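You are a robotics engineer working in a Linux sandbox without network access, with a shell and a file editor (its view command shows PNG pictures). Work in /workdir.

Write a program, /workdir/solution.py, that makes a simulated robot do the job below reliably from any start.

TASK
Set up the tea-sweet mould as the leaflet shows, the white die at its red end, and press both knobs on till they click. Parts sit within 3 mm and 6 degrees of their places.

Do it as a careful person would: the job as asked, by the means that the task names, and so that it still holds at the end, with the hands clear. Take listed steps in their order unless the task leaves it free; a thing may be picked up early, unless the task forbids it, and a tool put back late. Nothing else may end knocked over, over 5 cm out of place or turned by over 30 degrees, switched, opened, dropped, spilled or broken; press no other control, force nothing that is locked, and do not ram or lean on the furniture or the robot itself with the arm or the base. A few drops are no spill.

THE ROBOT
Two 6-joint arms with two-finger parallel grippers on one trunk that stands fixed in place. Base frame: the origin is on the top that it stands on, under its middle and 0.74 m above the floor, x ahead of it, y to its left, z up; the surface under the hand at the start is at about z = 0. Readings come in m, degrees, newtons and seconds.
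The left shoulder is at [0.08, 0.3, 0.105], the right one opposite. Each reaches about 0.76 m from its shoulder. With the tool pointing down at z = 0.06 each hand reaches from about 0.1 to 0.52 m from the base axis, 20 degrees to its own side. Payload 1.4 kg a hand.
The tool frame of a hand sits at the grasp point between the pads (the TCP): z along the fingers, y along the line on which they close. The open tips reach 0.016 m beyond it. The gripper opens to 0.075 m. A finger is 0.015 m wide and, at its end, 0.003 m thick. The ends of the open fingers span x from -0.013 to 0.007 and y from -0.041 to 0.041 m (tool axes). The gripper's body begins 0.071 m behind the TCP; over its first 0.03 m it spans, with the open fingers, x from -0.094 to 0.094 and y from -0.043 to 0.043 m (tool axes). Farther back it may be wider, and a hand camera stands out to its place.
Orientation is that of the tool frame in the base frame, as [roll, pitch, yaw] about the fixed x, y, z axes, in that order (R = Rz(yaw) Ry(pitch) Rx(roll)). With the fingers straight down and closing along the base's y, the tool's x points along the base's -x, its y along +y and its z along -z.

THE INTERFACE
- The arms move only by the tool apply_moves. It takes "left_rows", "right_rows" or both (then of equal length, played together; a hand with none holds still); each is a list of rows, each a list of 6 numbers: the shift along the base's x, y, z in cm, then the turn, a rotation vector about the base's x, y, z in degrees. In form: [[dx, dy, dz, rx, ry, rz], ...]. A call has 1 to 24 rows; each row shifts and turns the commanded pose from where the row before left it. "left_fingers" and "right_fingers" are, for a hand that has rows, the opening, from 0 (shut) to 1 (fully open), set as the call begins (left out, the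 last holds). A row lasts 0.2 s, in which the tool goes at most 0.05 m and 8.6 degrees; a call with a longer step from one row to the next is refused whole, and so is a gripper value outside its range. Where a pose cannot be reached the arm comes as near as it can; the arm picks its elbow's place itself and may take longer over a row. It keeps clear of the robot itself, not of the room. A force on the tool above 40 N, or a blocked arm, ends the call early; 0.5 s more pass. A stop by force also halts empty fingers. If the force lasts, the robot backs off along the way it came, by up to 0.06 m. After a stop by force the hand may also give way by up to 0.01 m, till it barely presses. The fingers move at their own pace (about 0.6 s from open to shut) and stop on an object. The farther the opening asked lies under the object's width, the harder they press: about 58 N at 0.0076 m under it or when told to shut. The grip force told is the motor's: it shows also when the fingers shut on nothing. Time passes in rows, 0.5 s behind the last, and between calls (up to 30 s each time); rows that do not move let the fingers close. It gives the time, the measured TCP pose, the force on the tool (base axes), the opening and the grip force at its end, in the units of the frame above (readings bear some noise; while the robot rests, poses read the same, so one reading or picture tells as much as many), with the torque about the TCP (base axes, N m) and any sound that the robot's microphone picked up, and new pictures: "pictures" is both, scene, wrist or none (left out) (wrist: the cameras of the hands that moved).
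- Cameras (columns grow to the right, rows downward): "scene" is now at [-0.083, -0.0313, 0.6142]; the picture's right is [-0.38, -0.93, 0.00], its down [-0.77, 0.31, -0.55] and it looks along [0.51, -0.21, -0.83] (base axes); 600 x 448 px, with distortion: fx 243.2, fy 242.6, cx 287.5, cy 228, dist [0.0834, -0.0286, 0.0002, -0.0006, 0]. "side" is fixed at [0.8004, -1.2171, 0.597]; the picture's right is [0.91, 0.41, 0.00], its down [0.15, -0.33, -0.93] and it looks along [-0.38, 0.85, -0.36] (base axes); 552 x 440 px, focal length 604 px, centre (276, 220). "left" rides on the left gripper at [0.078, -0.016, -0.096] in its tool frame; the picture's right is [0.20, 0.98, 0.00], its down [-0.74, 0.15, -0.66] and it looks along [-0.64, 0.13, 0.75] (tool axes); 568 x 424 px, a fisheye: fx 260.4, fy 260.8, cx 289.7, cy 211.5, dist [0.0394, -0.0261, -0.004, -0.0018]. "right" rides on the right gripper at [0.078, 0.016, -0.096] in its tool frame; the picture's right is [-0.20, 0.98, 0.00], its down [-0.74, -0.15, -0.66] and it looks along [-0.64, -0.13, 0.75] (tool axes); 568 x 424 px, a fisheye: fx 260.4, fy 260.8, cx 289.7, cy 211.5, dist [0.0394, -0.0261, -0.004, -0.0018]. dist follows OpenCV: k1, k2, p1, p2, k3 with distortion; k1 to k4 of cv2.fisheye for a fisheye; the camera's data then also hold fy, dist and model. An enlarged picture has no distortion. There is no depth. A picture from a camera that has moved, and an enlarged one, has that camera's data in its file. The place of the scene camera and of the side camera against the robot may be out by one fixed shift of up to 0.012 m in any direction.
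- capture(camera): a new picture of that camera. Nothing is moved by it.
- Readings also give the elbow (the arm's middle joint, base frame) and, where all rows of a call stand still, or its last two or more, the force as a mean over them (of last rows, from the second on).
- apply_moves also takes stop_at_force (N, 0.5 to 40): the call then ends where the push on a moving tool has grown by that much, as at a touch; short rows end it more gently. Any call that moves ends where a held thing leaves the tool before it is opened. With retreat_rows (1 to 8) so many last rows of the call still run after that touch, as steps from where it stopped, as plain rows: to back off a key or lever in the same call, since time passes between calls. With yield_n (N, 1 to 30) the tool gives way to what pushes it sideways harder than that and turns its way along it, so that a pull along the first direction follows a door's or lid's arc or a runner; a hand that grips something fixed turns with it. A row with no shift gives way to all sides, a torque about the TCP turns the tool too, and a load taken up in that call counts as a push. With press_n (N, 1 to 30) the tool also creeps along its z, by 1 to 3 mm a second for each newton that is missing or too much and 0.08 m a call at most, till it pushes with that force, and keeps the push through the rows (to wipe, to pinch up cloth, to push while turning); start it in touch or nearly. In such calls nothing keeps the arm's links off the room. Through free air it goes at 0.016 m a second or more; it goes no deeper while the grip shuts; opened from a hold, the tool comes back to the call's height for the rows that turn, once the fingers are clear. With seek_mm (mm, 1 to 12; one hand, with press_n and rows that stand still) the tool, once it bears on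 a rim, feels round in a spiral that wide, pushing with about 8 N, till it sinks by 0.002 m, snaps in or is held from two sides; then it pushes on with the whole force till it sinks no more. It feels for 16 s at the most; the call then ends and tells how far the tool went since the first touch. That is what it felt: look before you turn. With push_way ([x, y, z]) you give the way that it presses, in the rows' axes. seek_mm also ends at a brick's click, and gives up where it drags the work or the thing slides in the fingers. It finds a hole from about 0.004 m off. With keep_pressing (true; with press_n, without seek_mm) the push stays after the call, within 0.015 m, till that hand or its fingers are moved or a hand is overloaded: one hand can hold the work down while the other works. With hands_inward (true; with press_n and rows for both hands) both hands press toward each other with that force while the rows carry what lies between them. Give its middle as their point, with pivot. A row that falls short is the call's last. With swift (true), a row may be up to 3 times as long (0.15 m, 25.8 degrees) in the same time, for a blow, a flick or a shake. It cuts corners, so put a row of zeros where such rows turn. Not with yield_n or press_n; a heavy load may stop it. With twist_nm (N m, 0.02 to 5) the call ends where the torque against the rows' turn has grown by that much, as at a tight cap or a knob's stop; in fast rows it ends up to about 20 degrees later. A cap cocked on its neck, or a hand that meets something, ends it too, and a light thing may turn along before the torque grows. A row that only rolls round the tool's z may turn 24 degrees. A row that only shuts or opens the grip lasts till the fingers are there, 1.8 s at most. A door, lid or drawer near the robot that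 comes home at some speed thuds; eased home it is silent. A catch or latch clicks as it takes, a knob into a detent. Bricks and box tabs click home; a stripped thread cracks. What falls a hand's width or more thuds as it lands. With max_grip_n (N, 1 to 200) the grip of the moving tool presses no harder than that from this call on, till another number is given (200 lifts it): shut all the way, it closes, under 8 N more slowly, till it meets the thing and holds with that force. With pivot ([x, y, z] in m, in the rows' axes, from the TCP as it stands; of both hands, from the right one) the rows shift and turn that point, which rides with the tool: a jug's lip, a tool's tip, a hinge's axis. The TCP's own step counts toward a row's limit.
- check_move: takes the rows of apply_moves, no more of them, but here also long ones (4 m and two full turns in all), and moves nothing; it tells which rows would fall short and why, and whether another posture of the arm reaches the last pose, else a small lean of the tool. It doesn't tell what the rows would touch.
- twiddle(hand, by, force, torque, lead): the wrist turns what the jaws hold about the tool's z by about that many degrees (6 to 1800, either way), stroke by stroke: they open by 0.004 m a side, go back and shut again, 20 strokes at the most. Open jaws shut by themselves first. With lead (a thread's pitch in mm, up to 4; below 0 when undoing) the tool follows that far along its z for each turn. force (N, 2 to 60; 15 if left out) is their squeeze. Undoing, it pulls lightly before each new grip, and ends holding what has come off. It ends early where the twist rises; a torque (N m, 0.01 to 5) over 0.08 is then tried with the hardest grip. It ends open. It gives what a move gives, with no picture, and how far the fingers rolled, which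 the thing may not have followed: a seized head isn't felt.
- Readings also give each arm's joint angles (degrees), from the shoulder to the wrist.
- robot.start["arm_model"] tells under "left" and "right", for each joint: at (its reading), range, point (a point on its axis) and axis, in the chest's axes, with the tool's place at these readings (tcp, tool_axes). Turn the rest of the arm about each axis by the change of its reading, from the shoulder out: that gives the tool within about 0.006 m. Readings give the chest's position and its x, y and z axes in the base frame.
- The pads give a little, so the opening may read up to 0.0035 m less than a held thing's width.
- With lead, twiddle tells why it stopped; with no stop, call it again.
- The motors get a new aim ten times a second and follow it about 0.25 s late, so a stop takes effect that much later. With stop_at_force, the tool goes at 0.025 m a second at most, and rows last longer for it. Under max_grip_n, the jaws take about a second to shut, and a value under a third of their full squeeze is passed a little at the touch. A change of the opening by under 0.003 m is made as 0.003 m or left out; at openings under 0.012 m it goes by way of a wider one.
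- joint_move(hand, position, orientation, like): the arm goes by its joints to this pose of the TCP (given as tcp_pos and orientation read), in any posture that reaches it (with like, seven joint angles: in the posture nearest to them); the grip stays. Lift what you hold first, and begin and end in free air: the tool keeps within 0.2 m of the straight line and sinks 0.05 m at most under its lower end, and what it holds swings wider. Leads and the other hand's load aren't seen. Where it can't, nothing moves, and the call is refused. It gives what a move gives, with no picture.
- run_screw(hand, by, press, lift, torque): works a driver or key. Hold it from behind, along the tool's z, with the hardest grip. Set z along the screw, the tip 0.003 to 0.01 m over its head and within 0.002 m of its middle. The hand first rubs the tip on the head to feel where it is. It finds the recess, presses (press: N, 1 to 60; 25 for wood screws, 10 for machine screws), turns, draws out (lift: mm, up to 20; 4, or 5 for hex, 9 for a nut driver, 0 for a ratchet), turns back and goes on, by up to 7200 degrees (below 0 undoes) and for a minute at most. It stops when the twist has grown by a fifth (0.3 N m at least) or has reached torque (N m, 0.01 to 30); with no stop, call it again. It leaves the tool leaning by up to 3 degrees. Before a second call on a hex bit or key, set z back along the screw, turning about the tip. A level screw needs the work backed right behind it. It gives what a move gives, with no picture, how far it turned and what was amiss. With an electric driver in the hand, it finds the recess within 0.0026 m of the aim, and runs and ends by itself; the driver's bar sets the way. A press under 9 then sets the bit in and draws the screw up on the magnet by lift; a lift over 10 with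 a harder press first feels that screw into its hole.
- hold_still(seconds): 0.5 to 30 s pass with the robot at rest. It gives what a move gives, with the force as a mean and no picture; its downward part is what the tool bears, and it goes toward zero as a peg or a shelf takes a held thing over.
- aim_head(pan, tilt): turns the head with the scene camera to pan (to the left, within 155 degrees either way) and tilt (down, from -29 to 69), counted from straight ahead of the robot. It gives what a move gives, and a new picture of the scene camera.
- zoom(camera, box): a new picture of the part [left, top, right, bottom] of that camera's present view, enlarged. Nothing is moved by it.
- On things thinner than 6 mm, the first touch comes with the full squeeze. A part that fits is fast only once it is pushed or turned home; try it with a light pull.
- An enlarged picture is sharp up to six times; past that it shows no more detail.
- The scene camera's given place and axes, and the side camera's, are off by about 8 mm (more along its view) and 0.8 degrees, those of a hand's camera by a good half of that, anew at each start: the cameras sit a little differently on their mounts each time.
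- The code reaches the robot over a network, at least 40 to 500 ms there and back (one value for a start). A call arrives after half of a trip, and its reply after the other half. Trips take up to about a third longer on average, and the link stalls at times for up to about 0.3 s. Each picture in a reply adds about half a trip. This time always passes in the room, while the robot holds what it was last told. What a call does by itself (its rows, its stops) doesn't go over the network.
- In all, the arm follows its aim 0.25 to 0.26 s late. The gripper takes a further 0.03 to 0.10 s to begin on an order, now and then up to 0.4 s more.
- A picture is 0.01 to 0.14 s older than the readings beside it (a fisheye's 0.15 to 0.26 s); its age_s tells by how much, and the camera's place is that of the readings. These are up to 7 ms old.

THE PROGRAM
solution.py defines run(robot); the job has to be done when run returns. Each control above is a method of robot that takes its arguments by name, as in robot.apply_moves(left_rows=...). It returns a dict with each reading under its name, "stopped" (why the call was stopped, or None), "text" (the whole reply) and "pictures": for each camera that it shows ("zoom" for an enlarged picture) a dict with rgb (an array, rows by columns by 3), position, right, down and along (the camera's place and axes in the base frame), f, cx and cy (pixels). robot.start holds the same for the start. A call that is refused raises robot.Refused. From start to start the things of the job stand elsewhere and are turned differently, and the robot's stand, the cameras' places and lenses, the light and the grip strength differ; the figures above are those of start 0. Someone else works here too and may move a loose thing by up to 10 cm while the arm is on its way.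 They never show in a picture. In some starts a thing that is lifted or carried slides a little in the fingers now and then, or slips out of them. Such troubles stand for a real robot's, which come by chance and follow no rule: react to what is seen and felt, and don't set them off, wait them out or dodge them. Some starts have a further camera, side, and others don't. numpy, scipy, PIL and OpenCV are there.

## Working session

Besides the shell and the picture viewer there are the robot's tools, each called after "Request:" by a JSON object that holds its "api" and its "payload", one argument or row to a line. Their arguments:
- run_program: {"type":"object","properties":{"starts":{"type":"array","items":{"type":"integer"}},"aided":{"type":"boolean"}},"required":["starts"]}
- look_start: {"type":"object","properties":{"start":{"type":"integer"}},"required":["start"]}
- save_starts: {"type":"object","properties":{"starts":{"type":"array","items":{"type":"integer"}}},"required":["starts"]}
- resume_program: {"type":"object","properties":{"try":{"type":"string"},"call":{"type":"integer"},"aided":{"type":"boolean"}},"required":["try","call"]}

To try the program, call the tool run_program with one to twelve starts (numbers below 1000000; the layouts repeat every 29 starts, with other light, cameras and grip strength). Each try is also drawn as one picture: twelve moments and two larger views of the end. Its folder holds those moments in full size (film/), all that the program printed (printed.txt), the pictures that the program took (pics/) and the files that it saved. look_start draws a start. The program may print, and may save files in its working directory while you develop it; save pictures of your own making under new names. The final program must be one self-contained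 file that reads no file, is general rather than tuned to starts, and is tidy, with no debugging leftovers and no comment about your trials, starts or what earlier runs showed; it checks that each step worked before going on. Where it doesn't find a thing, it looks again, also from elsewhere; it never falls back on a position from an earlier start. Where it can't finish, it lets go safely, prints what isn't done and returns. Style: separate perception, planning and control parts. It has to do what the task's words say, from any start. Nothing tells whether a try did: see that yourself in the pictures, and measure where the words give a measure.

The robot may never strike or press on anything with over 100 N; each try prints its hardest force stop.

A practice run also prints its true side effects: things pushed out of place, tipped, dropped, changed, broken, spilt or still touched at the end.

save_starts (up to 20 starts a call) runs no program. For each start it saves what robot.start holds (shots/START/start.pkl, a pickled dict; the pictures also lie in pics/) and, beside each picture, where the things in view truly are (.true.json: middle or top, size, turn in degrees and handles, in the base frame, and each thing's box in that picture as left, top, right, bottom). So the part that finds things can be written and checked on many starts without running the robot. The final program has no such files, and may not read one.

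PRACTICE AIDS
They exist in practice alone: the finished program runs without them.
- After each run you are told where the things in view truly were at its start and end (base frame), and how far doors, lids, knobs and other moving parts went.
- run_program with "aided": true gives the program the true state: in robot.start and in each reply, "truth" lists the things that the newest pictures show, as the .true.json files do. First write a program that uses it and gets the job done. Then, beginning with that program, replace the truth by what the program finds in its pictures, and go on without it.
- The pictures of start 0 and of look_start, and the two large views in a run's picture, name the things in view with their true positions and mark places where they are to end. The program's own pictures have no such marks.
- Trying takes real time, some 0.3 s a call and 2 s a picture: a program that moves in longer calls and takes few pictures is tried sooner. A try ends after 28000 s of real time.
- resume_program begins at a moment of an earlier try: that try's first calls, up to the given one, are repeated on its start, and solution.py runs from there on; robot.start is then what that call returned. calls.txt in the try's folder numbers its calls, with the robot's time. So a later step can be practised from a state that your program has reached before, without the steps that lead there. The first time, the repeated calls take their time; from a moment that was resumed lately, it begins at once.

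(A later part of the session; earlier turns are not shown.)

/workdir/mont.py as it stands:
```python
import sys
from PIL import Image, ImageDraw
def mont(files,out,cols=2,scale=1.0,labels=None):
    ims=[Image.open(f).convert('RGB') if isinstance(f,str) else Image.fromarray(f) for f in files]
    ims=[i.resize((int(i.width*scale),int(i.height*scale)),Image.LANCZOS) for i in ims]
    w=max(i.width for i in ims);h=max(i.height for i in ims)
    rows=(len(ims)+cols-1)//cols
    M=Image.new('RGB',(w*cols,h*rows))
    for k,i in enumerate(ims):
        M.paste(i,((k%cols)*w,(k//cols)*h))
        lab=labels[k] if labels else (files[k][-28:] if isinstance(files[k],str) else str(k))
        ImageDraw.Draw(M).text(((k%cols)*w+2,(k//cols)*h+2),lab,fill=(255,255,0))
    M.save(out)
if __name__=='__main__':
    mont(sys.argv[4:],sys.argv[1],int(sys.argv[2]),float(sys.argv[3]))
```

```bash
cd /workdir; cp solution.py solution_final_037.py; cp -r src src_v10; ls runs/037_start318; ls runs/037_start318/film | head -20; ls v | head -80; cat runs/037_start318/*.json 2>/dev/null | head -c 600
```

```text
calls.txt
film
film.png
pics
printed.txt
solution.py
00_0s.png
01_37s.png
02_60s.png
03_108s.png
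04_153s.png
05_199s.png
06_279s.png
07_350s.png
08_492s.png
09_681s.png
10_764s.png
11_879s.png
a.jpg
a.png
b.png
dbg
m.png
relief.pkl
rp.txt
w5.txt
```

```bash
cd /workdir; cat > dev/meas.py <<'E'
"""Seat errors from the true end places (mm): base x y yaw; 2 sticks x y yaw; 6 dies; board x y yaw; 2 knobs."""
import sys,numpy as np
for l in sys.stdin:
    v=list(map(float,l.split()))
    if not v: continue
    s,v=int(v[0]),v[1:]; b,by=np.array(v[:2]),v[2]; st=np.array(v[3:9]).reshape(2,3); d=np.array(v[9:21]).reshape(6,2); bo=np.array(v[21:24]); k=np.array(v[24:28]).reshape(2,2)
    ax=k[0]-k[1]; ax/=np.linalg.norm(ax); ax*=np.sign(ax@[np.cos(np.radians(by)),np.sin(np.radians(by))]); R=np.array([ax,[-ax[1],ax[0]]]); yaw=np.degrees(np.arctan2(ax[1],ax[0]))
    f=lambda p:R@(p-b); sym=lambda p,x:np.linalg.norm(np.abs(f(p))-(x,0)); ang=lambda a:abs((a-yaw+90)%180-90)
    print(s,'sticks %.1f %.1f'%tuple(sym(p[:2],135) for p in st),'dies max %.1f'%max(np.linalg.norm(f(p)-(x,0)) for p,x in zip(d,range(-105,106,42))),'board %.1f'%np.linalg.norm(f(bo[:2])),'knobs %.1f'%max(sym(p,160) for p in k),'turn max %.1f'%max(ang(a) for a in (*st[:,2],bo[2])), 'axis vs base %.1f'%ang(by))
E
python dev/meas.py <<'E'
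300 272 -134 -94 264 -269 -94 281 1 87 279 -29 276 -71 273 -112 271 -154 268 -197 266 -239 272 -134 -94 282 26 262 -293
301 297 -135 -92 291 -270 87 302 0 88 302 -30 300 -71 299 -114 297 -155 295 -198 292 -240 298 -135 -93 304 25 290 -294
303 286 -140 -91 285 -276 89 288 -5 89 288 -36 287 -77 287 -119 287 -161 285 -203 285 -246 286 -141 -91 288 20 284 -300
304 289 -133 -93 282 -268 87 296 2 86 295 -28 293 -70 290 -112 288 -153 286 -196 283 -238 289 -133 -93 298 27 280 -292
305 273 -135 -89 276 -271 91 270 0 91 271 -31 271 -72 273 -114 273 -156 273 -198 274 -240 272 -136 -89 270 25 275 -295
306 234 -246 -84 248 -381 96 221 -112 95 224 -141 228 -183 232 -226 236 -267 240 -309 244 -350 234 -247 -84 218 -87 249 -406
310 279 -139 -89 281 -275 91 276 -5 91 278 -34 278 -76 278 -119 279 -161 280 -203 280 -245 278 -140 -89 277 21 281 -299
314 285 -152 -89 287 -286 91 284 -16 91 284 -47 285 -88 285 -131 286 -173 286 -214 287 -257 285 -152 -89 283 8 287 -312
315 281 -144 -94 273 -279 87 290 -10 86 288 -39 285 -81 283 -123 280 -165 277 -206 275 -249 281 -144 -94 291 16 271 -304
318 287 -147 -90 287 -12 90 287 -282 91 287 -42 287 -84 288 -126 288 -168 288 -211 288 -252 288 -148 -90 287 13 288 -307
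319 270 -150 -94 260 -285 86 279 -15 86 278 -45 275 -86 272 -129 269 -170 267 -213 264 -255 270 -149 -94 281 10 260 -309
320 293 -140 -89 292 -5 90 296 -276 91 292 -35 293 -78 294 -120 294 -161 294 -204 295 -245 293 -141 -89 291 20 295 -300
E
ls runs/037_start318/pics | head -30 | tr '\n' ' '; grep -n -i "zoom" runs/00[1-5]*/calls.txt | head
```

```text
300 sticks 0.5 0.6 dies max 1.1 board 0.0 knobs 0.7 turn max 0.6 axis vs base 0.4
301 sticks 0.2 0.9 dies max 1.3 board 1.0 knobs 0.8 turn max 0.5 axis vs base 0.5
303 sticks 1.2 0.3 dies max 1.3 board 1.0 knobs 0.0 turn max 0.3 axis vs base 0.3
304 sticks 0.6 0.6 dies max 1.0 board 0.0 knobs 0.7 turn max 0.8 axis vs base 0.2
305 sticks 1.4 0.9 dies max 1.1 board 1.4 knobs 0.5 turn max 0.1 axis vs base 0.1
306 sticks 1.1 0.4 dies max 0.9 board 1.0 knobs 0.9 turn max 0.6 axis vs base 0.4
310 sticks 1.1 1.6 dies max 1.2 board 1.4 knobs 0.0 turn max 0.3 axis vs base 0.3
314 sticks 1.0 1.2 dies max 1.3 board 0.0 knobs 0.0 turn max 0.3 axis vs base 0.3
315 sticks 0.5 0.9 dies max 0.9 board 0.0 knobs 0.3 turn max 0.6 axis vs base 0.4
318 sticks 0.4 0.4 dies max 1.3 board 1.4 knobs 0.5 turn max 0.8 axis vs base 0.2
319 sticks 1.2 0.3 dies max 1.4 board 1.0 knobs 0.8 turn max 0.2 axis vs base 0.2
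320 sticks 0.7 1.7 dies max 1.6 board 1.0 knobs 0.0 turn max 0.7 axis vs base 0.3
000_left.json 000_left.png 000_right.json 000_right.png 000_scene.json 000_scene.png 000_side.json 000_side.png 003_scene.json 003_scene.png 004_scene.json 004_scene.png 007_right.json 007_right.png 009_right.json 009_right.png 013_right.json 013_right.png 016_right.json 016_right.png 018_right.json 018_right.png 021_right.json 021_right.png 025_scene.json 025_scene.png 026_zoom.json 026_zoom.png 027_scene.json 027_scene.png runs/001_start0/calls.txt:1:1 0.1 s zoom
runs/001_start0/calls.txt:2:2 0.3 s zoom
runs/001_start0/calls.txt:3:3 0.5 s zoom
runs/001_start0/calls.txt:4:4 0.6 s zoom
runs/001_start0/calls.txt:5:5 0.8 s zoom
runs/001_start0/calls.txt:6:6 1.0 s zoom
runs/001_start0/calls.txt:7:7 1.2 s zoom
runs/001_start0/calls.txt:8:8 1.4 s zoom
runs/001_start0/calls.txt:9:9 1.5 s zoom
runs/004_start0/calls.txt:1:1 0.1 s zoom
```

View /workdir/runs/037_start318/film.png

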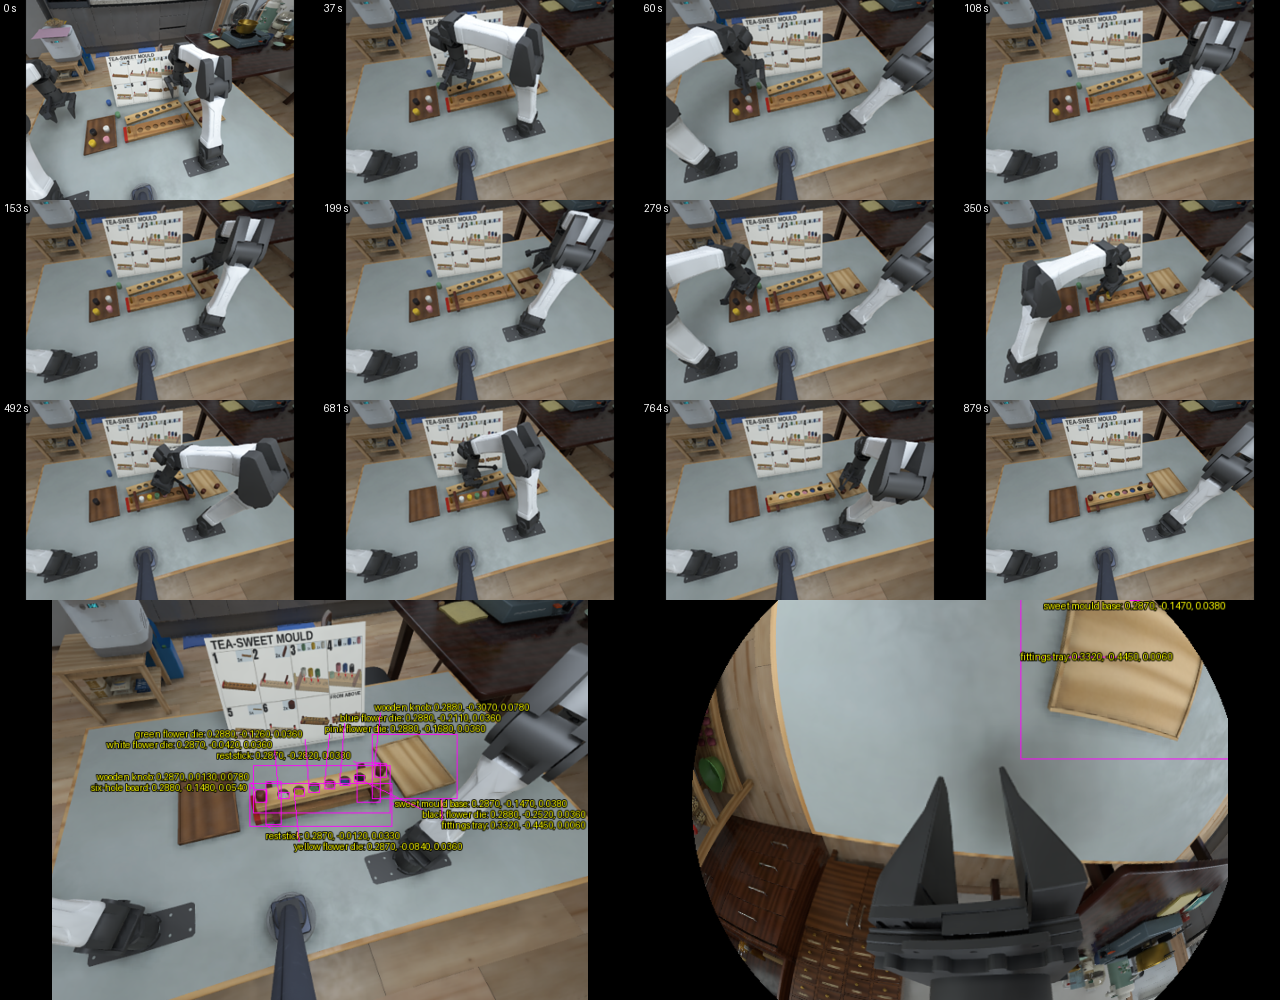

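```bash
cd /workdir; ls runs/001_start0/pics runs/004_start0/pics | grep png | tr '\n' ' '; python mont.py v/m.png 3 0.66 runs/001_start0/pics/*zoom.png
```

```text
000_left.png 000_right.png 000_scene.png 000_side.png 001_zoom.png 002_zoom.png 003_zoom.png 004_zoom.png 005_zoom.png 006_zoom.png 007_zoom.png 008_zoom.png 009_zoom.png 000_left.png 000_right.png 000_scene.png 000_side.png 001_zoom.png 002_zoom.png 100_right.png 101_right.png 103_zoom.png 104_right.png 106_zoom.png 107_scene.png 
```

View /workdir/v/m.png

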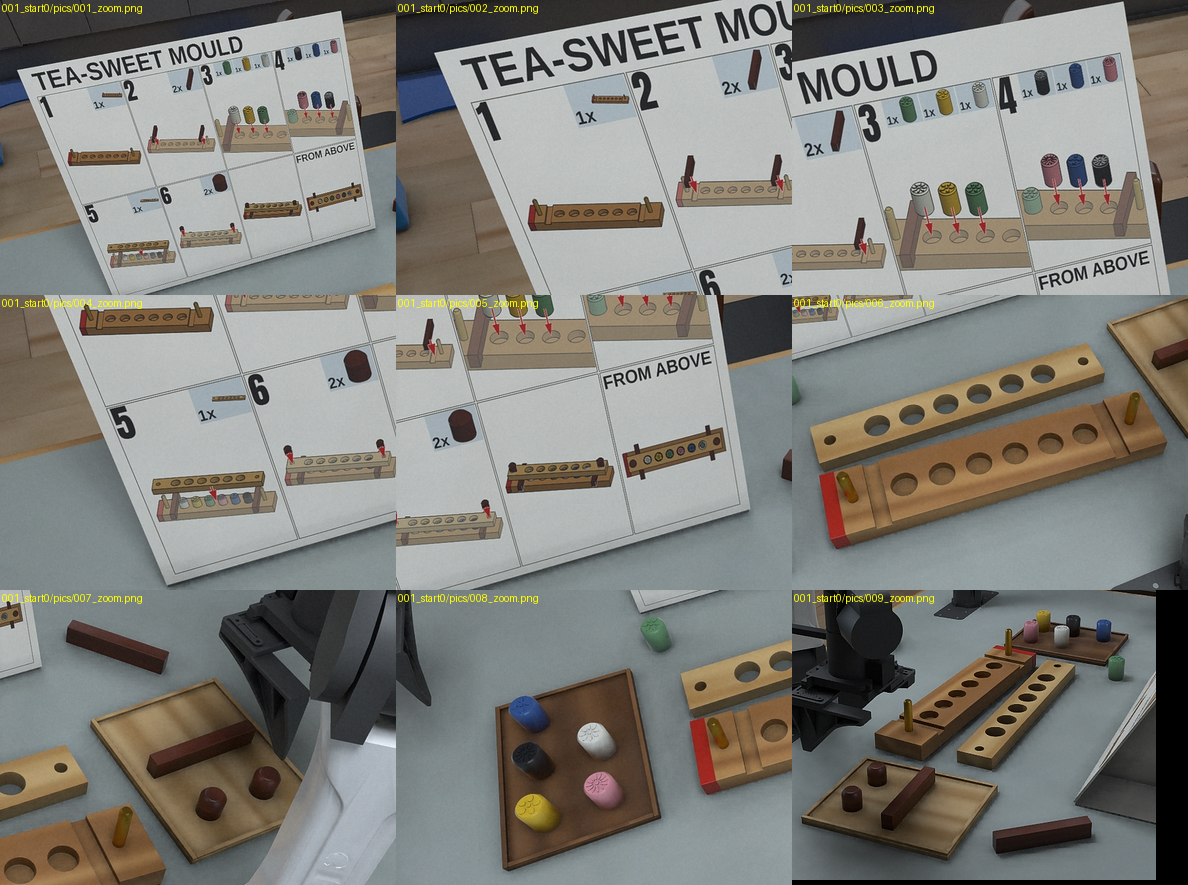

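Request:
{"api": "run_program", "payload": {
  "starts": [321,322,323,324,325,326,328,337,340,341,342,345]
}}

```text
start 321: the program ran to its end; ended at 791 s after 372 calls; force stops 0; side effects: none; picture: runs/038_start321/film.png
truly, at the start (base frame, m): sweet mould base middle [0.271, -0.15, 0.038], turned -94.0 degrees; rest stick middle [0.502, -0.469, 0.011], turned 136.0 degrees; rest stick middle [0.314, -0.449, 0.018], turned 4.0 degrees; white flower die middle [0.329, 0.136, 0.027], turned -86.0 degrees; yellow flower die middle [0.263, 0.195, 0.027], turned -86.0 degrees; green flower die middle [0.445, 0.07, 0.02], turned -103.0 degrees; pink flower die middle [0.267, 0.131, 0.027], turned -86.0 degrees; blue flower die middle [0.481, 0.151, 0.02], turned 172.0 degrees; black flower die middle [0.324, 0.2, 0.027], turned -86.0 degrees; six-hole board middle [0.406, -0.147, 0.01], turned -90.0 degrees; wooden knob middle [0.248, -0.421, 0.02], turned -86.0 degrees; wooden knob middle [0.252, -0.485, 0.02], turned -86.0 degrees; fittings tray middle [0.304, -0.45, 0.006], turned -86.0 degrees; die tray middle [0.327, 0.168, 0.006], turned -86.0 degrees; platter lid middle [0.59, -0.43, -0.15], turned -90.0 degrees
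truly, at the end (base frame, m): sweet mould base middle [0.271, -0.15, 0.038], turned -94.0 degrees; rest stick middle [0.261, -0.285, 0.033], turned -94.0 degrees; rest stick middle [0.281, -0.015, 0.033], turned 85.0 degrees; white flower die middle [0.279, -0.046, 0.036], turned -135.0 degrees; yellow flower die middle [0.276, -0.087, 0.036], turned -135.0 degrees; green flower die middle [0.272, -0.129, 0.036], turned -107.0 degrees; pink flower die middle [0.269, -0.171, 0.036], turned -90.0 degrees; blue flower die middle [0.266, -0.213, 0.036], turned 152.0 degrees; black flower die middle [0.263, -0.255, 0.036], turned -75.0 degrees; six-hole board middle [0.271, -0.15, 0.054], turned -94.0 degrees; wooden knob middle [0.283, 0.009, 0.078], turned 29.0 degrees; wooden knob middle [0.258, -0.31, 0.078], turned -47.0 degrees; fittings tray middle [0.304, -0.45, 0.006], turned -86.0 degrees; die tray middle [0.327, 0.168, 0.006], turned -86.0 degrees
The mould is set up.

start 322: the program ran to its end; ended at 813 s after 370 calls; force stops 0; side effects: none; picture: runs/038_start322/film.png
truly, at the start (base frame, m): sweet mould base middle [0.358, -0.185, 0.038], turned -44.0 degrees; rest stick middle [0.628, -0.193, 0.011], turned -136.0 degrees; rest stick middle [0.618, -0.349, 0.018], turned 42.0 degrees; white flower die middle [0.221, 0.048, 0.027], turned -45.0 degrees; yellow flower die middle [0.132, 0.049, 0.027], turned -45.0 degrees; green flower die middle [0.372, 0.056, 0.02], turned -142.0 degrees; pink flower die middle [0.177, 0.004, 0.027], turned -45.0 degrees; blue flower die middle [0.339, 0.141, 0.02], turned 132.0 degrees; black flower die middle [0.175, 0.093, 0.027], turned -45.0 degrees; six-hole board middle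 [0.444, -0.12, 0.01], turned -50.0 degrees; wooden knob middle [0.358, -0.487, 0.013], turned -152.0 degrees; wooden knob middle [0.591, -0.416, 0.02], turned -48.0 degrees; fittings tray middle [0.611, -0.356, 0.006], turned -48.0 degrees; tea-sweet mould leaflet middle [0.597, 0.05, 0.133], turned -43.0 degrees; die tray middle [0.198, 0.071, 0.006], turned -45.0 degrees
truly, at the end (base frame, m): sweet mould base middle [0.358, -0.185, 0.038], turned -44.0 degrees; rest stick middle [0.261, -0.091, 0.033], turned -44.0 degrees; rest stick middle [0.456, -0.279, 0.033], turned 136.0 degrees; white flower die middle [0.282, -0.112, 0.036], turned -118.0 degrees; yellow flower die middle [0.313, -0.141, 0.036], turned -119.0 degrees; green flower die middle [0.343, -0.17, 0.036], turned -141.0 degrees; pink flower die middle [0.374, -0.199, 0.036], turned -104.0 degrees; blue flower die middle [0.403, -0.229, 0.036], turned 88.0 degrees; black flower die middle [0.435, -0.258, 0.036], turned -149.0 degrees; six-hole board middle [0.358, -0.185, 0.054], turned -44.0 degrees; wooden knob middle [0.243, -0.074, 0.078], turned -75.0 degrees; wooden knob middle [0.474, -0.296, 0.078], turned -31.0 degrees
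The mould is set up.

start 323: the program ran to its end; ended at 862 s after 384 calls; force stops 0; side effects: none; picture: runs/038_start323/film.png
truly, at the start (base frame, m): sweet mould base middle [0.369, -0.166, 0.038], turned -45.0 degrees; rest stick middle [0.814, -0.297, 0.011], turned -153.0 degrees; rest stick middle [0.629, -0.346, 0.018], turned 45.0 degrees; white flower die middle [0.203, 0.034, 0.027], turned -44.0 degrees; yellow flower die middle [0.114, 0.033, 0.027], turned -44.0 degrees; green flower die middle [0.312, 0.098, 0.02], turned -143.0 degrees; pink flower die middle [0.16, -0.011, 0.027], turned -44.0 degrees; blue flower die middle [0.237, 0.102, 0.027], turned -11.0 degrees; black flower die middle [0.157, 0.078, 0.027], turned -44.0 degrees; six-hole board middle [0.479, -0.086, 0.01], turned -41.0 degrees; wooden knob middle [0.43, -0.376, 0.013], turned -143.0 degrees; wooden knob middle [0.539, -0.363, 0.02], turned -19.0 degrees; fittings tray middle [0.622, -0.354, 0.006], turned -45.0 degrees; tea-sweet mould leaflet middle [0.579, 0.073, 0.133], turned -45.0 degrees; die tray middle [0.18, 0.056, 0.006], turned -44.0 degrees
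truly, at the end (base frame, m): sweet mould base middle [0.369, -0.166, 0.038], turned -45.0 degrees; rest stick middle [0.464, -0.262, 0.033], turned -45.0 degrees; rest stick middle [0.274, -0.069, 0.033], turned 135.0 degrees; white flower die middle [0.296, -0.091, 0.036], turned -14.0 degrees; yellow flower die middle [0.326, -0.121, 0.036], turned -119.0 degrees; green flower die middle [0.355, -0.151, 0.036], turned -143.0 degrees; pink flower die middle [0.385, -0.18, 0.036], turned -119.0 degrees; blue flower die middle [0.414, -0.211, 0.036], turned -58.0 degrees; black flower die middle [0.443, -0.24, 0.036], turned -150.0 degrees; six-hole board middle [0.37, -0.166, 0.054], turned -45.0 degrees; wooden knob middle [0.257, -0.052, 0.078], turned -83.0 degrees; wooden knob middle [0.482, -0.279, 0.078], turned -4.0 degrees
The mould is set up.

start 324: the program ran to its end; ended at 950 s after 383 calls; force stops 0; side effects: none; picture: runs/038_start324/film.png
truly, at the start (base frame, m): sweet mould base middle [0.277, -0.092, 0.038], turned -90.0 degrees; rest stick middle [0.486, -0.339, 0.011], turned 87.0 degrees; rest stick middle [0.313, -0.379, 0.018], turned 0.0 degrees; white flower die middle [0.359, 0.178, 0.027], turned -87.0 degrees; yellow flower die middle [0.294, 0.239, 0.027], turned -87.0 degrees; green flower die middle [0.421, 0.181, 0.027], turned -87.0 degrees; pink flower die middle [0.163, 0.092, 0.02], turned 110.0 degrees; blue flower die middle [0.418, 0.245, 0.027], turned -87.0 degrees; black flower die middle [0.356, 0.242, 0.027], turned -87.0 degrees; six-hole board middle [0.387, -0.07, 0.01], turned -87.0 degrees; wooden knob middle [0.234, -0.318, 0.02], turned 37.0 degrees; wooden knob middle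 [0.249, -0.411, 0.02], turned -90.0 degrees; die tray middle [0.358, 0.21, 0.006], turned -87.0 degrees; fittings tray middle [0.303, -0.379, 0.006], turned -90.0 degrees; tea-sweet mould leaflet middle [0.592, -0.08, 0.133], turned -86.0 degrees
truly, at the end (base frame, m): sweet mould base middle [0.277, -0.092, 0.038], turned -90.0 degrees; rest stick middle [0.277, -0.228, 0.033], turned 90.0 degrees; rest stick middle [0.275, 0.043, 0.033], turned 90.0 degrees; white flower die middle [0.277, 0.013, 0.036], turned -161.0 degrees; yellow flower die middle [0.277, -0.03, 0.036], turned -146.0 degrees; green flower die middle [0.277, -0.072, 0.036], turned -116.0 degrees; pink flower die middle [0.277, -0.114, 0.036], turned 111.0 degrees; blue flower die middle [0.277, -0.155, 0.036], turned -146.0 degrees; black flower die middle [0.278, -0.198, 0.036], turned -148.0 degrees; six-hole board middle [0.276, -0.093, 0.054], turned -90.0 degrees; wooden knob middle [0.276, 0.068, 0.078], turned 37.0 degrees; wooden knob middle [0.277, -0.252, 0.078], turned -44.0 degrees; fittings tray middle [0.303, -0.379, 0.006], turned -90.0 degrees; die tray middle [0.358, 0.21, 0.006], turned -87.0 degrees
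The mould is set up.

start 325: the program ran to its end; ended at 794 s after 359 calls; force stops 0; side effects: none; picture: runs/038_start325/film.png
truly, at the start (base frame, m): sweet mould base middle [0.279, -0.143, 0.038], turned -90.0 degrees; rest stick middle [0.41, -0.444, 0.018], turned -2.0 degrees; rest stick middle [0.355, -0.443, 0.018], turned -2.0 degrees; white flower die middle [0.33, 0.13, 0.027], turned -91.0 degrees; yellow flower die middle [0.268, 0.195, 0.027], turned -91.0 degrees; green flower die middle [0.392, 0.13, 0.027], turned -91.0 degrees; pink flower die middle [0.18, 0.049, 0.02], turned 10.0 degrees; blue flower die middle [0.392, 0.194, 0.027], turned -91.0 degrees; black flower die middle [0.33, 0.194, 0.027], turned -91.0 degrees; six-hole board middle [0.412, -0.137, 0.01], turned -83.0 degrees; wooden knob middle [0.278, -0.381, 0.02], turned -26.0 degrees; wooden knob middle [0.289, -0.473, 0.02], turned -92.0 degrees; die tray middle [0.33, 0.162, 0.006], turned -91.0 degrees; fittings tray middle [0.345, -0.442, 0.006], turned -92.0 degrees; tea-sweet mould leaflet middle [0.582, -0.134, 0.133], turned -89.0 degrees
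truly, at the end (base frame, m): sweet mould base middle [0.279, -0.143, 0.038], turned -90.0 degrees; rest stick middle [0.28, -0.278, 0.033], turned 90.0 degrees; rest stick middle [0.28, -0.007, 0.033], turned 90.0 degrees; white flower die middle [0.279, -0.037, 0.036], turned -135.0 degrees; yellow flower die middle [0.279, -0.079, 0.036], turned -135.0 degrees; green flower die middle [0.28, -0.122, 0.036], turned -105.0 degrees; pink flower die middle [0.28, -0.164, 0.036], turned 10.0 degrees; blue flower die middle [0.279, -0.206, 0.036], turned -135.0 degrees; black flower die middle [0.28, -0.248, 0.036], turned -75.0 degrees; six-hole board middle [0.279, -0.143, 0.054], turned -90.0 degrees; wooden knob middle [0.279, 0.017, 0.078], turned 79.0 degrees; wooden knob middle [0.279, -0.303, 0.078], turned -61.0 degrees; fittings tray middle [0.345, -0.442, 0.006], turned -92.0 degrees
The mould is set up.

start 326: the program ran to its end; ended at 791 s after 381 calls; force stops 0; side effects: none; picture: runs/038_start326/film.png
truly, at the start (base frame, m): sweet mould base middle [0.278, -0.127, 0.038], turned -83.0 degrees; rest stick middle [0.526, -0.439, 0.011], turned 146.0 degrees; rest stick middle [0.338, -0.448, 0.018], turned -5.0 degrees; white flower die middle [0.34, 0.128, 0.027], turned -90.0 degrees; yellow flower die middle [0.278, 0.192, 0.027], turned -90.0 degrees; green flower die middle [0.448, -0.007, 0.02], turned -82.0 degrees; pink flower die middle [0.278, 0.128, 0.027], turned -90.0 degrees; blue flower die middle [0.518, 0.106, 0.02], turned -122.0 degrees; black flower die middle [0.34, 0.192, 0.027], turned -90.0 degrees; six-hole board middle [0.39, -0.14, 0.01], turned -90.0 degrees; wooden knob middle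 [0.276, -0.411, 0.02], turned -95.0 degrees; wooden knob middle [0.271, -0.475, 0.02], turned -95.0 degrees; fittings tray middle [0.328, -0.448, 0.006], turned -95.0 degrees; die tray middle [0.34, 0.16, 0.006], turned -90.0 degrees
truly, at the end (base frame, m): sweet mould base middle [0.278, -0.127, 0.038], turned -83.0 degrees; rest stick middle [0.295, -0.262, 0.033], turned -83.0 degrees; rest stick middle [0.262, 0.007, 0.033], turned 96.0 degrees; white flower die middle [0.265, -0.023, 0.036], turned -113.0 degrees; yellow flower die middle [0.27, -0.064, 0.036], turned -158.0 degrees; green flower die middle [0.276, -0.106, 0.036], turned -15.0 degrees; pink flower die middle [0.281, -0.148, 0.036], turned -83.0 degrees; blue flower die middle [0.287, -0.189, 0.036], turned -145.0 degrees; black flower die middle [0.292, -0.232, 0.036], turned -68.0 degrees; six-hole board middle [0.279, -0.127, 0.054], turned -83.0 degrees; wooden knob middle [0.259, 0.032, 0.078], turned -28.0 degrees; wooden knob middle [0.298, -0.286, 0.078], turned -48.0 degrees; fittings tray middle [0.328, -0.448, 0.006], turned -95.0 degrees; die tray middle [0.34, 0.16, 0.006], turned -90.0 degrees
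Trouble: the knob is not where it was
The mould is set up.

start 328: the program ran to its end; ended at 945 s after 403 calls; force stops 0; side effects: none; picture: runs/038_start328/film.png
truly, at the start (base frame, m): sweet mould base middle [0.381, -0.18, 0.038], turned -49.0 degrees; rest stick middle [0.671, -0.309, 0.018], turned 42.0 degrees; rest stick middle [0.63, -0.346, 0.018], turned 42.0 degrees; white flower die middle [0.22, 0.043, 0.027], turned -46.0 degrees; yellow flower die middle [0.131, 0.046, 0.027], turned -46.0 degrees; green flower die middle [0.264, 0.086, 0.027], turned -46.0 degrees; pink flower die middle [0.175, 0.0, 0.027], turned -46.0 degrees; blue flower die middle [0.433, 0.199, 0.02], turned -180.0 degrees; black flower die middle [0.175, 0.089, 0.027], turned -46.0 degrees; six-hole board middle [0.467, -0.101, 0.01], turned -48.0 degrees; wooden knob middle [0.394, -0.435, 0.013], turned 117.0 degrees; wooden knob middle [0.604, -0.413, 0.02], turned -48.0 degrees; fittings tray middle [0.623, -0.353, 0.006], turned -48.0 degrees; die tray middle [0.197, 0.066, 0.006], turned -46.0 degrees; tea-sweet mould leaflet middle [0.618, 0.011, 0.133], turned -46.0 degrees
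truly, at the end (base frame, m): sweet mould base middle [0.381, -0.18, 0.038], turned -49.0 degrees; rest stick middle [0.469, -0.283, 0.033], turned 131.0 degrees; rest stick middle [0.292, -0.079, 0.033], turned 131.0 degrees; white flower die middle [0.313, -0.1, 0.036], turned -126.0 degrees; yellow flower die middle [0.341, -0.132, 0.036], turned -126.0 degrees; green flower die middle [0.368, -0.164, 0.036], turned -66.0 degrees; pink flower die middle [0.395, -0.196, 0.036], turned -126.0 degrees; blue flower die middle [0.423, -0.227, 0.036], turned 37.0 degrees; black flower die middle [0.45, -0.26, 0.036], turned -158.0 degrees; six-hole board middle [0.382, -0.18, 0.054], turned -49.0 degrees; wooden knob middle [0.277, -0.059, 0.078], turned 172.0 degrees; wooden knob middle [0.486, -0.301, 0.078], turned -37.0 degrees
The mould is set up.

start 337: the program ran to its end; ended at 537 s after 291 calls; force stops 0; side effects: none; picture: runs/038_start337/film.png
truly, at the start (base frame, m): sweet mould base middle [0.365, -0.161, 0.038], turned -44.0 degrees; rest stick middle [0.761, -0.271, 0.011], turned 63.0 degrees; rest stick middle [0.62, -0.36, 0.018], turned 45.0 degrees; white flower die middle [0.221, 0.048, 0.027], turned -45.0 degrees; yellow flower die middle [0.132, 0.049, 0.027], turned -45.0 degrees; green flower die middle [0.304, 0.228, 0.02], turned -143.0 degrees; pink flower die middle [0.177, 0.004, 0.027], turned -45.0 degrees; blue flower die middle [0.221, 0.16, 0.027], turned 94.0 degrees; black flower die middle [0.175, 0.093, 0.027], turned -45.0 degrees; six-hole board middle [0.453, -0.118, 0.01], turned -46.0 degrees; wooden knob middle [0.33, -0.454, 0.013], turned -49.0 degrees; wooden knob middle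 [0.596, -0.428, 0.02], turned -45.0 degrees; fittings tray middle [0.613, -0.367, 0.006], turned -45.0 degrees; die tray middle [0.198, 0.071, 0.006], turned -45.0 degrees; tea-sweet mould leaflet middle [0.586, 0.034, 0.133], turned -47.0 degrees
truly, at the end (base frame, m): sweet mould base middle [0.365, -0.161, 0.038], turned -44.0 degrees; rest stick middle [0.462, -0.255, 0.033], turned 136.0 degrees; rest stick middle [0.266, -0.068, 0.033], turned 136.0 degrees; white flower die middle [0.289, -0.088, 0.036], turned -119.0 degrees; yellow flower die middle [0.32, -0.117, 0.036], turned -119.0 degrees; green flower die middle [0.254, 0.256, 0.014], turned -123.0 degrees; pink flower die middle [0.177, 0.004, 0.027], turned -45.0 degrees; blue flower die middle [0.221, 0.16, 0.027], turned 94.0 degrees; black flower die middle [0.175, 0.093, 0.027], turned -45.0 degrees; six-hole board middle [0.453, -0.118, 0.01], turned -46.0 degrees; wooden knob middle [0.33, -0.454, 0.013], turned -49.0 degrees; wooden knob middle [0.596, -0.428, 0.02], turned -45.0 degrees
Trouble: the left arm was stopped: stopped in row 6 (left hand): the held thing left the tool; the commanded pose is now the measured one
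Trouble: the left arm cannot get there: it found no way there; nothing moved
Trouble: the left arm cannot get there: it found no way there; nothing moved
Trouble: the left arm cannot get there: it found no way there; nothing moved
Trouble: the left arm cannot get there: it found no way there; nothing moved
Trouble: the left arm cannot get there: it found no way there; nothing moved
Trouble: the left arm cannot get there: it found no way there; nothing moved
Trouble: the left arm cannot get there: it found no way there; nothing moved
Not done: green die, pink die, blue die, black die, six-hole board, knob at the red end, knob at the plain end

start 340: the program ran to its end; ended at 904 s after 399 calls; force stops 0; side effects: none; picture: runs/038_start340/film.png
truly, at the start (base frame, m): sweet mould base middle [0.387, -0.165, 0.038], turned -45.0 degrees; rest stick middle [0.668, -0.308, 0.018], turned 45.0 degrees; rest stick middle [0.629, -0.346, 0.018], turned 45.0 degrees; white flower die middle [0.208, 0.037, 0.027], turned -37.0 degrees; yellow flower die middle [0.119, 0.026, 0.027], turned -37.0 degrees; green flower die middle [0.344, 0.209, 0.02], turned 139.0 degrees; pink flower die middle [0.171, -0.012, 0.027], turned -37.0 degrees; blue flower die middle [0.221, 0.21, 0.02], turned -159.0 degrees; black flower die middle [0.157, 0.076, 0.027], turned -37.0 degrees; six-hole board middle [0.465, -0.1, 0.01], turned -48.0 degrees; wooden knob middle [0.367, -0.403, 0.013], turned -23.0 degrees; wooden knob middle [0.606, -0.415, 0.02], turned -45.0 degrees; fittings tray middle [0.622, -0.354, 0.006], turned -45.0 degrees; tea-sweet mould leaflet middle [0.593, 0.051, 0.133], turned -46.0 degrees; die tray middle [0.182, 0.057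, 0.006], turned -37.0 degrees
truly, at the end (base frame, m): sweet mould base middle [0.387, -0.165, 0.038], turned -45.0 degrees; rest stick middle [0.483, -0.261, 0.033], turned 135.0 degrees; rest stick middle [0.289, -0.072, 0.033], turned 135.0 degrees; white flower die middle [0.312, -0.091, 0.036], turned -48.0 degrees; yellow flower die middle [0.342, -0.121, 0.036], turned -97.0 degrees; green flower die middle [0.372, -0.151, 0.036], turned 108.0 degrees; pink flower die middle [0.402, -0.18, 0.036], turned -97.0 degrees; blue flower die middle [0.433, -0.21, 0.036], turned 95.0 degrees; black flower die middle [0.462, -0.239, 0.036], turned -142.0 degrees; six-hole board middle [0.387, -0.165, 0.054], turned -45.0 degrees; wooden knob middle [0.274, -0.053, 0.078], turned 36.0 degrees; wooden knob middle [0.501, -0.278, 0.078], turned -30.0 degrees
Trouble: the white die is not where it was
The mould is set up.

start 341: the program ran to its end; ended at 743 s after 350 calls; force stops 0; side effects: none; picture: runs/038_start341/film.png
truly, at the start (base frame, m): sweet mould base middle [0.298, -0.122, 0.038], turned -89.0 degrees; rest stick middle [0.385, -0.436, 0.018], turned 1.0 degrees; rest stick middle [0.33, -0.437, 0.018], turned 1.0 degrees; white flower die middle [0.34, 0.128, 0.027], turned -90.0 degrees; yellow flower die middle [0.278, 0.192, 0.027], turned -90.0 degrees; green flower die middle [0.402, 0.128, 0.027], turned -90.0 degrees; pink flower die middle [0.08, 0.042, 0.02], turned 81.0 degrees; blue flower die middle [0.402, 0.192, 0.027], turned -90.0 degrees; black flower die middle [0.34, 0.192, 0.027], turned -90.0 degrees; six-hole board middle [0.413, -0.119, 0.01], turned -91.0 degrees; wooden knob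 middle [0.245, -0.386, 0.02], turned 150.0 degrees; wooden knob middle [0.265, -0.47, 0.02], turned -89.0 degrees; fittings tray middle [0.32, -0.437, 0.006], turned -89.0 degrees; die tray middle [0.34, 0.16, 0.006], turned -90.0 degrees
truly, at the end (base frame, m): sweet mould base middle [0.298, -0.122, 0.038], turned -89.0 degrees; rest stick middle [0.3, -0.258, 0.033], turned 91.0 degrees; rest stick middle [0.295, 0.013, 0.033], turned 90.0 degrees; white flower die middle [0.297, -0.017, 0.036], turned -135.0 degrees; yellow flower die middle [0.297, -0.06, 0.036], turned -135.0 degrees; green flower die middle [0.297, -0.102, 0.036], turned -104.0 degrees; pink flower die middle [0.299, -0.143, 0.036], turned 96.0 degrees; blue flower die middle [0.299, -0.185, 0.036], turned -135.0 degrees; black flower die middle [0.3, -0.227, 0.036], turned -60.0 degrees; six-hole board middle [0.298, -0.122, 0.054], turned -89.0 degrees; wooden knob middle [0.295, 0.038, 0.078], turned -91.0 degrees; wooden knob middle [0.301, -0.282, 0.078], turned -44.0 degrees; fittings tray middle [0.32, -0.437, 0.006], turned -89.0 degrees
The mould is set up.

start 342: the program ran to its end; ended at 824 s after 356 calls; force stops 0; side effects: none; picture: runs/038_start342/film.png
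truly, at the start (base frame, m): sweet mould base middle [0.284, -0.191, 0.038], turned -91.0 degrees; rest stick middle [0.395, -0.498, 0.018], turned -2.0 degrees; rest stick middle [0.34, -0.496, 0.018], turned -2.0 degrees; white flower die middle [0.312, 0.073, 0.027], turned -93.0 degrees; yellow flower die middle [0.253, 0.14, 0.027], turned -93.0 degrees; green flower die middle [0.456, -0.056, 0.02], turned -93.0 degrees; pink flower die middle [0.25, 0.076, 0.027], turned -93.0 degrees; blue flower die middle [0.536, 0.104, 0.02], turned -167.0 degrees; black flower die middle [0.315, 0.137, 0.027], turned -93.0 degrees; six-hole board middle [0.389, -0.216, 0.01], turned -90.0 degrees; wooden knob middle [0.276, -0.462, 0.02], turned -92.0 degrees; wooden knob middle [0.574, -0.484, 0.013], turned 57.0 degrees; fittings tray middle [0.33, -0.496, 0.006], turned -92.0 degrees; die tray middle [0.314, 0.105, 0.006], turned -93.0 degrees; slim dish tray middle [0.32, -0.41, -0.184], turned -90.0 degrees; wide dish tray middle [0.32, 0.01, -0.184], turned -90.0 degrees
truly, at the end (base frame, m): sweet mould base middle [0.281, -0.191, 0.038], turned -92.0 degrees; rest stick middle [0.276, -0.326, 0.033], turned 88.0 degrees; rest stick middle [0.287, -0.056, 0.033], turned 87.0 degrees; white flower die middle [0.285, -0.086, 0.036], turned -65.0 degrees; yellow flower die middle [0.284, -0.128, 0.036], turned -95.0 degrees; green flower die middle [0.282, -0.17, 0.036], turned -51.0 degrees; pink flower die middle [0.28, -0.211, 0.036], turned -80.0 degrees; blue flower die middle [0.278, -0.253, 0.036], turned 160.0 degrees; black flower die middle [0.277, -0.295, 0.036], turned -81.0 degrees; six-hole board middle [0.281, -0.191, 0.054], turned -93.0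 degrees; wooden knob middle [0.287, -0.031, 0.078], turned -4.0 degrees; wooden knob middle [0.274, -0.351, 0.078], turned 85.0 degrees; fittings tray middle [0.33, -0.496, 0.006], turned -92.0 degrees; slim dish tray middle [0.32, -0.41, -0.184], turned -90.0 degrees; wooden press screw middle [0.228, -0.455, -0.316], turned 0.0 degrees
truly, parts that move: brown mailer front wall turns from 90 (shut) to 0 (open) degrees: 0 at the start, 0 to 0 on the way, 0 at the end; brown mailer right front ear turns from 90 (shut) to 0 (open) degrees: -0 at the start, -0 to -0 on the way, -0 at the end
The mould is set up.

start 345: the program ran to its end; ended at 1044 s after 448 calls; force stops 0; side effects: none; picture: runs/038_start345/film.png
truly, at the start (base frame, m): sweet mould base middle [0.371, -0.171, 0.038], turned -49.0 degrees; rest stick middle [0.625, -0.19, 0.011], turned -137.0 degrees; rest stick middle [0.629, -0.346, 0.018], turned 45.0 degrees; white flower die middle [0.203, 0.042, 0.027], turned -52.0 degrees; yellow flower die middle [0.114, 0.054, 0.027], turned -52.0 degrees; green flower die middle [0.34, 0.191, 0.02], turned 134.0 degrees; pink flower die middle [0.154, 0.004, 0.027], turned -52.0 degrees; blue flower die middle [0.212, 0.131, 0.027], turned -52.0 degrees; black flower die middle [0.163, 0.092, 0.027], turned -52.0 degrees; six-hole board middle [0.444, -0.096, 0.01], turned -43.0 degrees; wooden knob middle [0.296, -0.424, 0.013], turned -2.0 degrees; wooden knob middle [0.606, -0.415, 0.02], turned -45.0 degrees; fittings tray middle [0.622, -0.354, 0.006], turned -45.0 degrees; tea-sweet mould leaflet middle [0.583, 0.039, 0.133], turned -43.0 degrees; die tray middle [0.183, 0.067, 0.006], turned -52.0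 degrees
truly, at the end (base frame, m): sweet mould base middle [0.371, -0.171, 0.038], turned -49.0 degrees; rest stick middle [0.281, -0.07, 0.033], turned -48.0 degrees; rest stick middle [0.461, -0.272, 0.033], turned 131.0 degrees; white flower die middle [0.303, -0.091, 0.036], turned -131.0 degrees; yellow flower die middle [0.33, -0.124, 0.036], turned -85.0 degrees; green flower die middle [0.358, -0.155, 0.036], turned 101.0 degrees; pink flower die middle [0.385, -0.187, 0.036], turned -131.0 degrees; blue flower die middle [0.413, -0.218, 0.036], turned -131.0 degrees; black flower die middle [0.441, -0.249, 0.036], turned -175.0 degrees; six-hole board middle [0.371, -0.171, 0.054], turned -49.0 degrees; wooden knob middle [0.266, -0.05, 0.078], turned 84.0 degrees; wooden knob middle [0.477, -0.291, 0.078], turned -31.0 degrees
The mould is set up.
```

```bash
cd /workdir; cmp solution.py solution_final_037.py && echo same; tail -n +150 runs/038_start337/calls.txt | head -70 | cut -c1-140; grep -n "adrift" src/*.py
```

```text
same
150 326.7 s apply_moves
151 328.1 s apply_moves
152 328.2 s capture
153 328.5 s zoom
154 335.5 s apply_moves
155 336.4 s apply_moves
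156 336.4 s capture
157 336.7 s zoom
158 340.7 s apply_moves
159 344.3 s apply_moves
160 345.9 s apply_moves
161 351.2 s apply_moves
162 351.3 s capture
163 351.5 s zoom
164 356.5 s apply_moves
165 356.6 s capture
166 356.8 s zoom
167 361.0 s apply_moves
168 364.0 s apply_moves
169 365.0 s apply_moves
170 366.4 s apply_moves
171 370.0 s apply_moves
172 370.1 s capture
173 370.3 s zoom
174 376.5 s apply_moves
175 377.5 s apply_moves
176 382.4 s apply_moves
177 384.0 s apply_moves
178 384.1 s capture
179 384.3 s zoom
180 390.5 s apply_moves
181 391.4 s apply_moves
182 391.5 s capture
183 391.7 s zoom
184 395.7 s apply_moves
185 399.1 s apply_moves
186 400.7 s apply_moves
187 402.9 s apply_moves
188 403.9 s apply_moves
189 408.6 s apply_moves
190 408.7 s capture
191 408.9 s zoom
192 409.2 s zoom
193 409.4 s zoom
194 409.5 s zoom
195 409.7 s zoom
196 409.9 s zoom
197 410.1 s zoom
198 416.6 s apply_moves
199 418.4 s apply_moves
200 418.5 s capture
201 418.7 s zoom
202 421.8 s apply_moves
203 421.9 s capture
204 422.1 s zoom
205 424.0 s apply_moves
206 427.8 s apply_moves
207 427.9 s capture
208 428.1 s zoom
209 428.4 s zoom
210 428.6 s zoom
211 428.8 s zoom
212 428.9 s zoom
213 429.1 s zoom
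214 429.3 s zoom
215 435.4 s apply_moves
216 435.6 s capture
217 437.9 s apply_moves
218 443.4 s apply_moves
219 446.0 s apply_moves
src/g_arm.py:17:        self.adrift = True          # the robot's aim may differ from `command`
src/g_arm.py:43:        self.adrift |= "out of reach" in reply["text"]
src/g_arm.py:45:            self.command, self.adrift = self.model.read_pose(reply), True
src/g_arm.py:59:        self.command, self.adrift = T, False
src/g_arm.py:105:        if self.adrift:
src/g_arm.py:114:                self.bias, self.adrift = np.zeros(6), True
```

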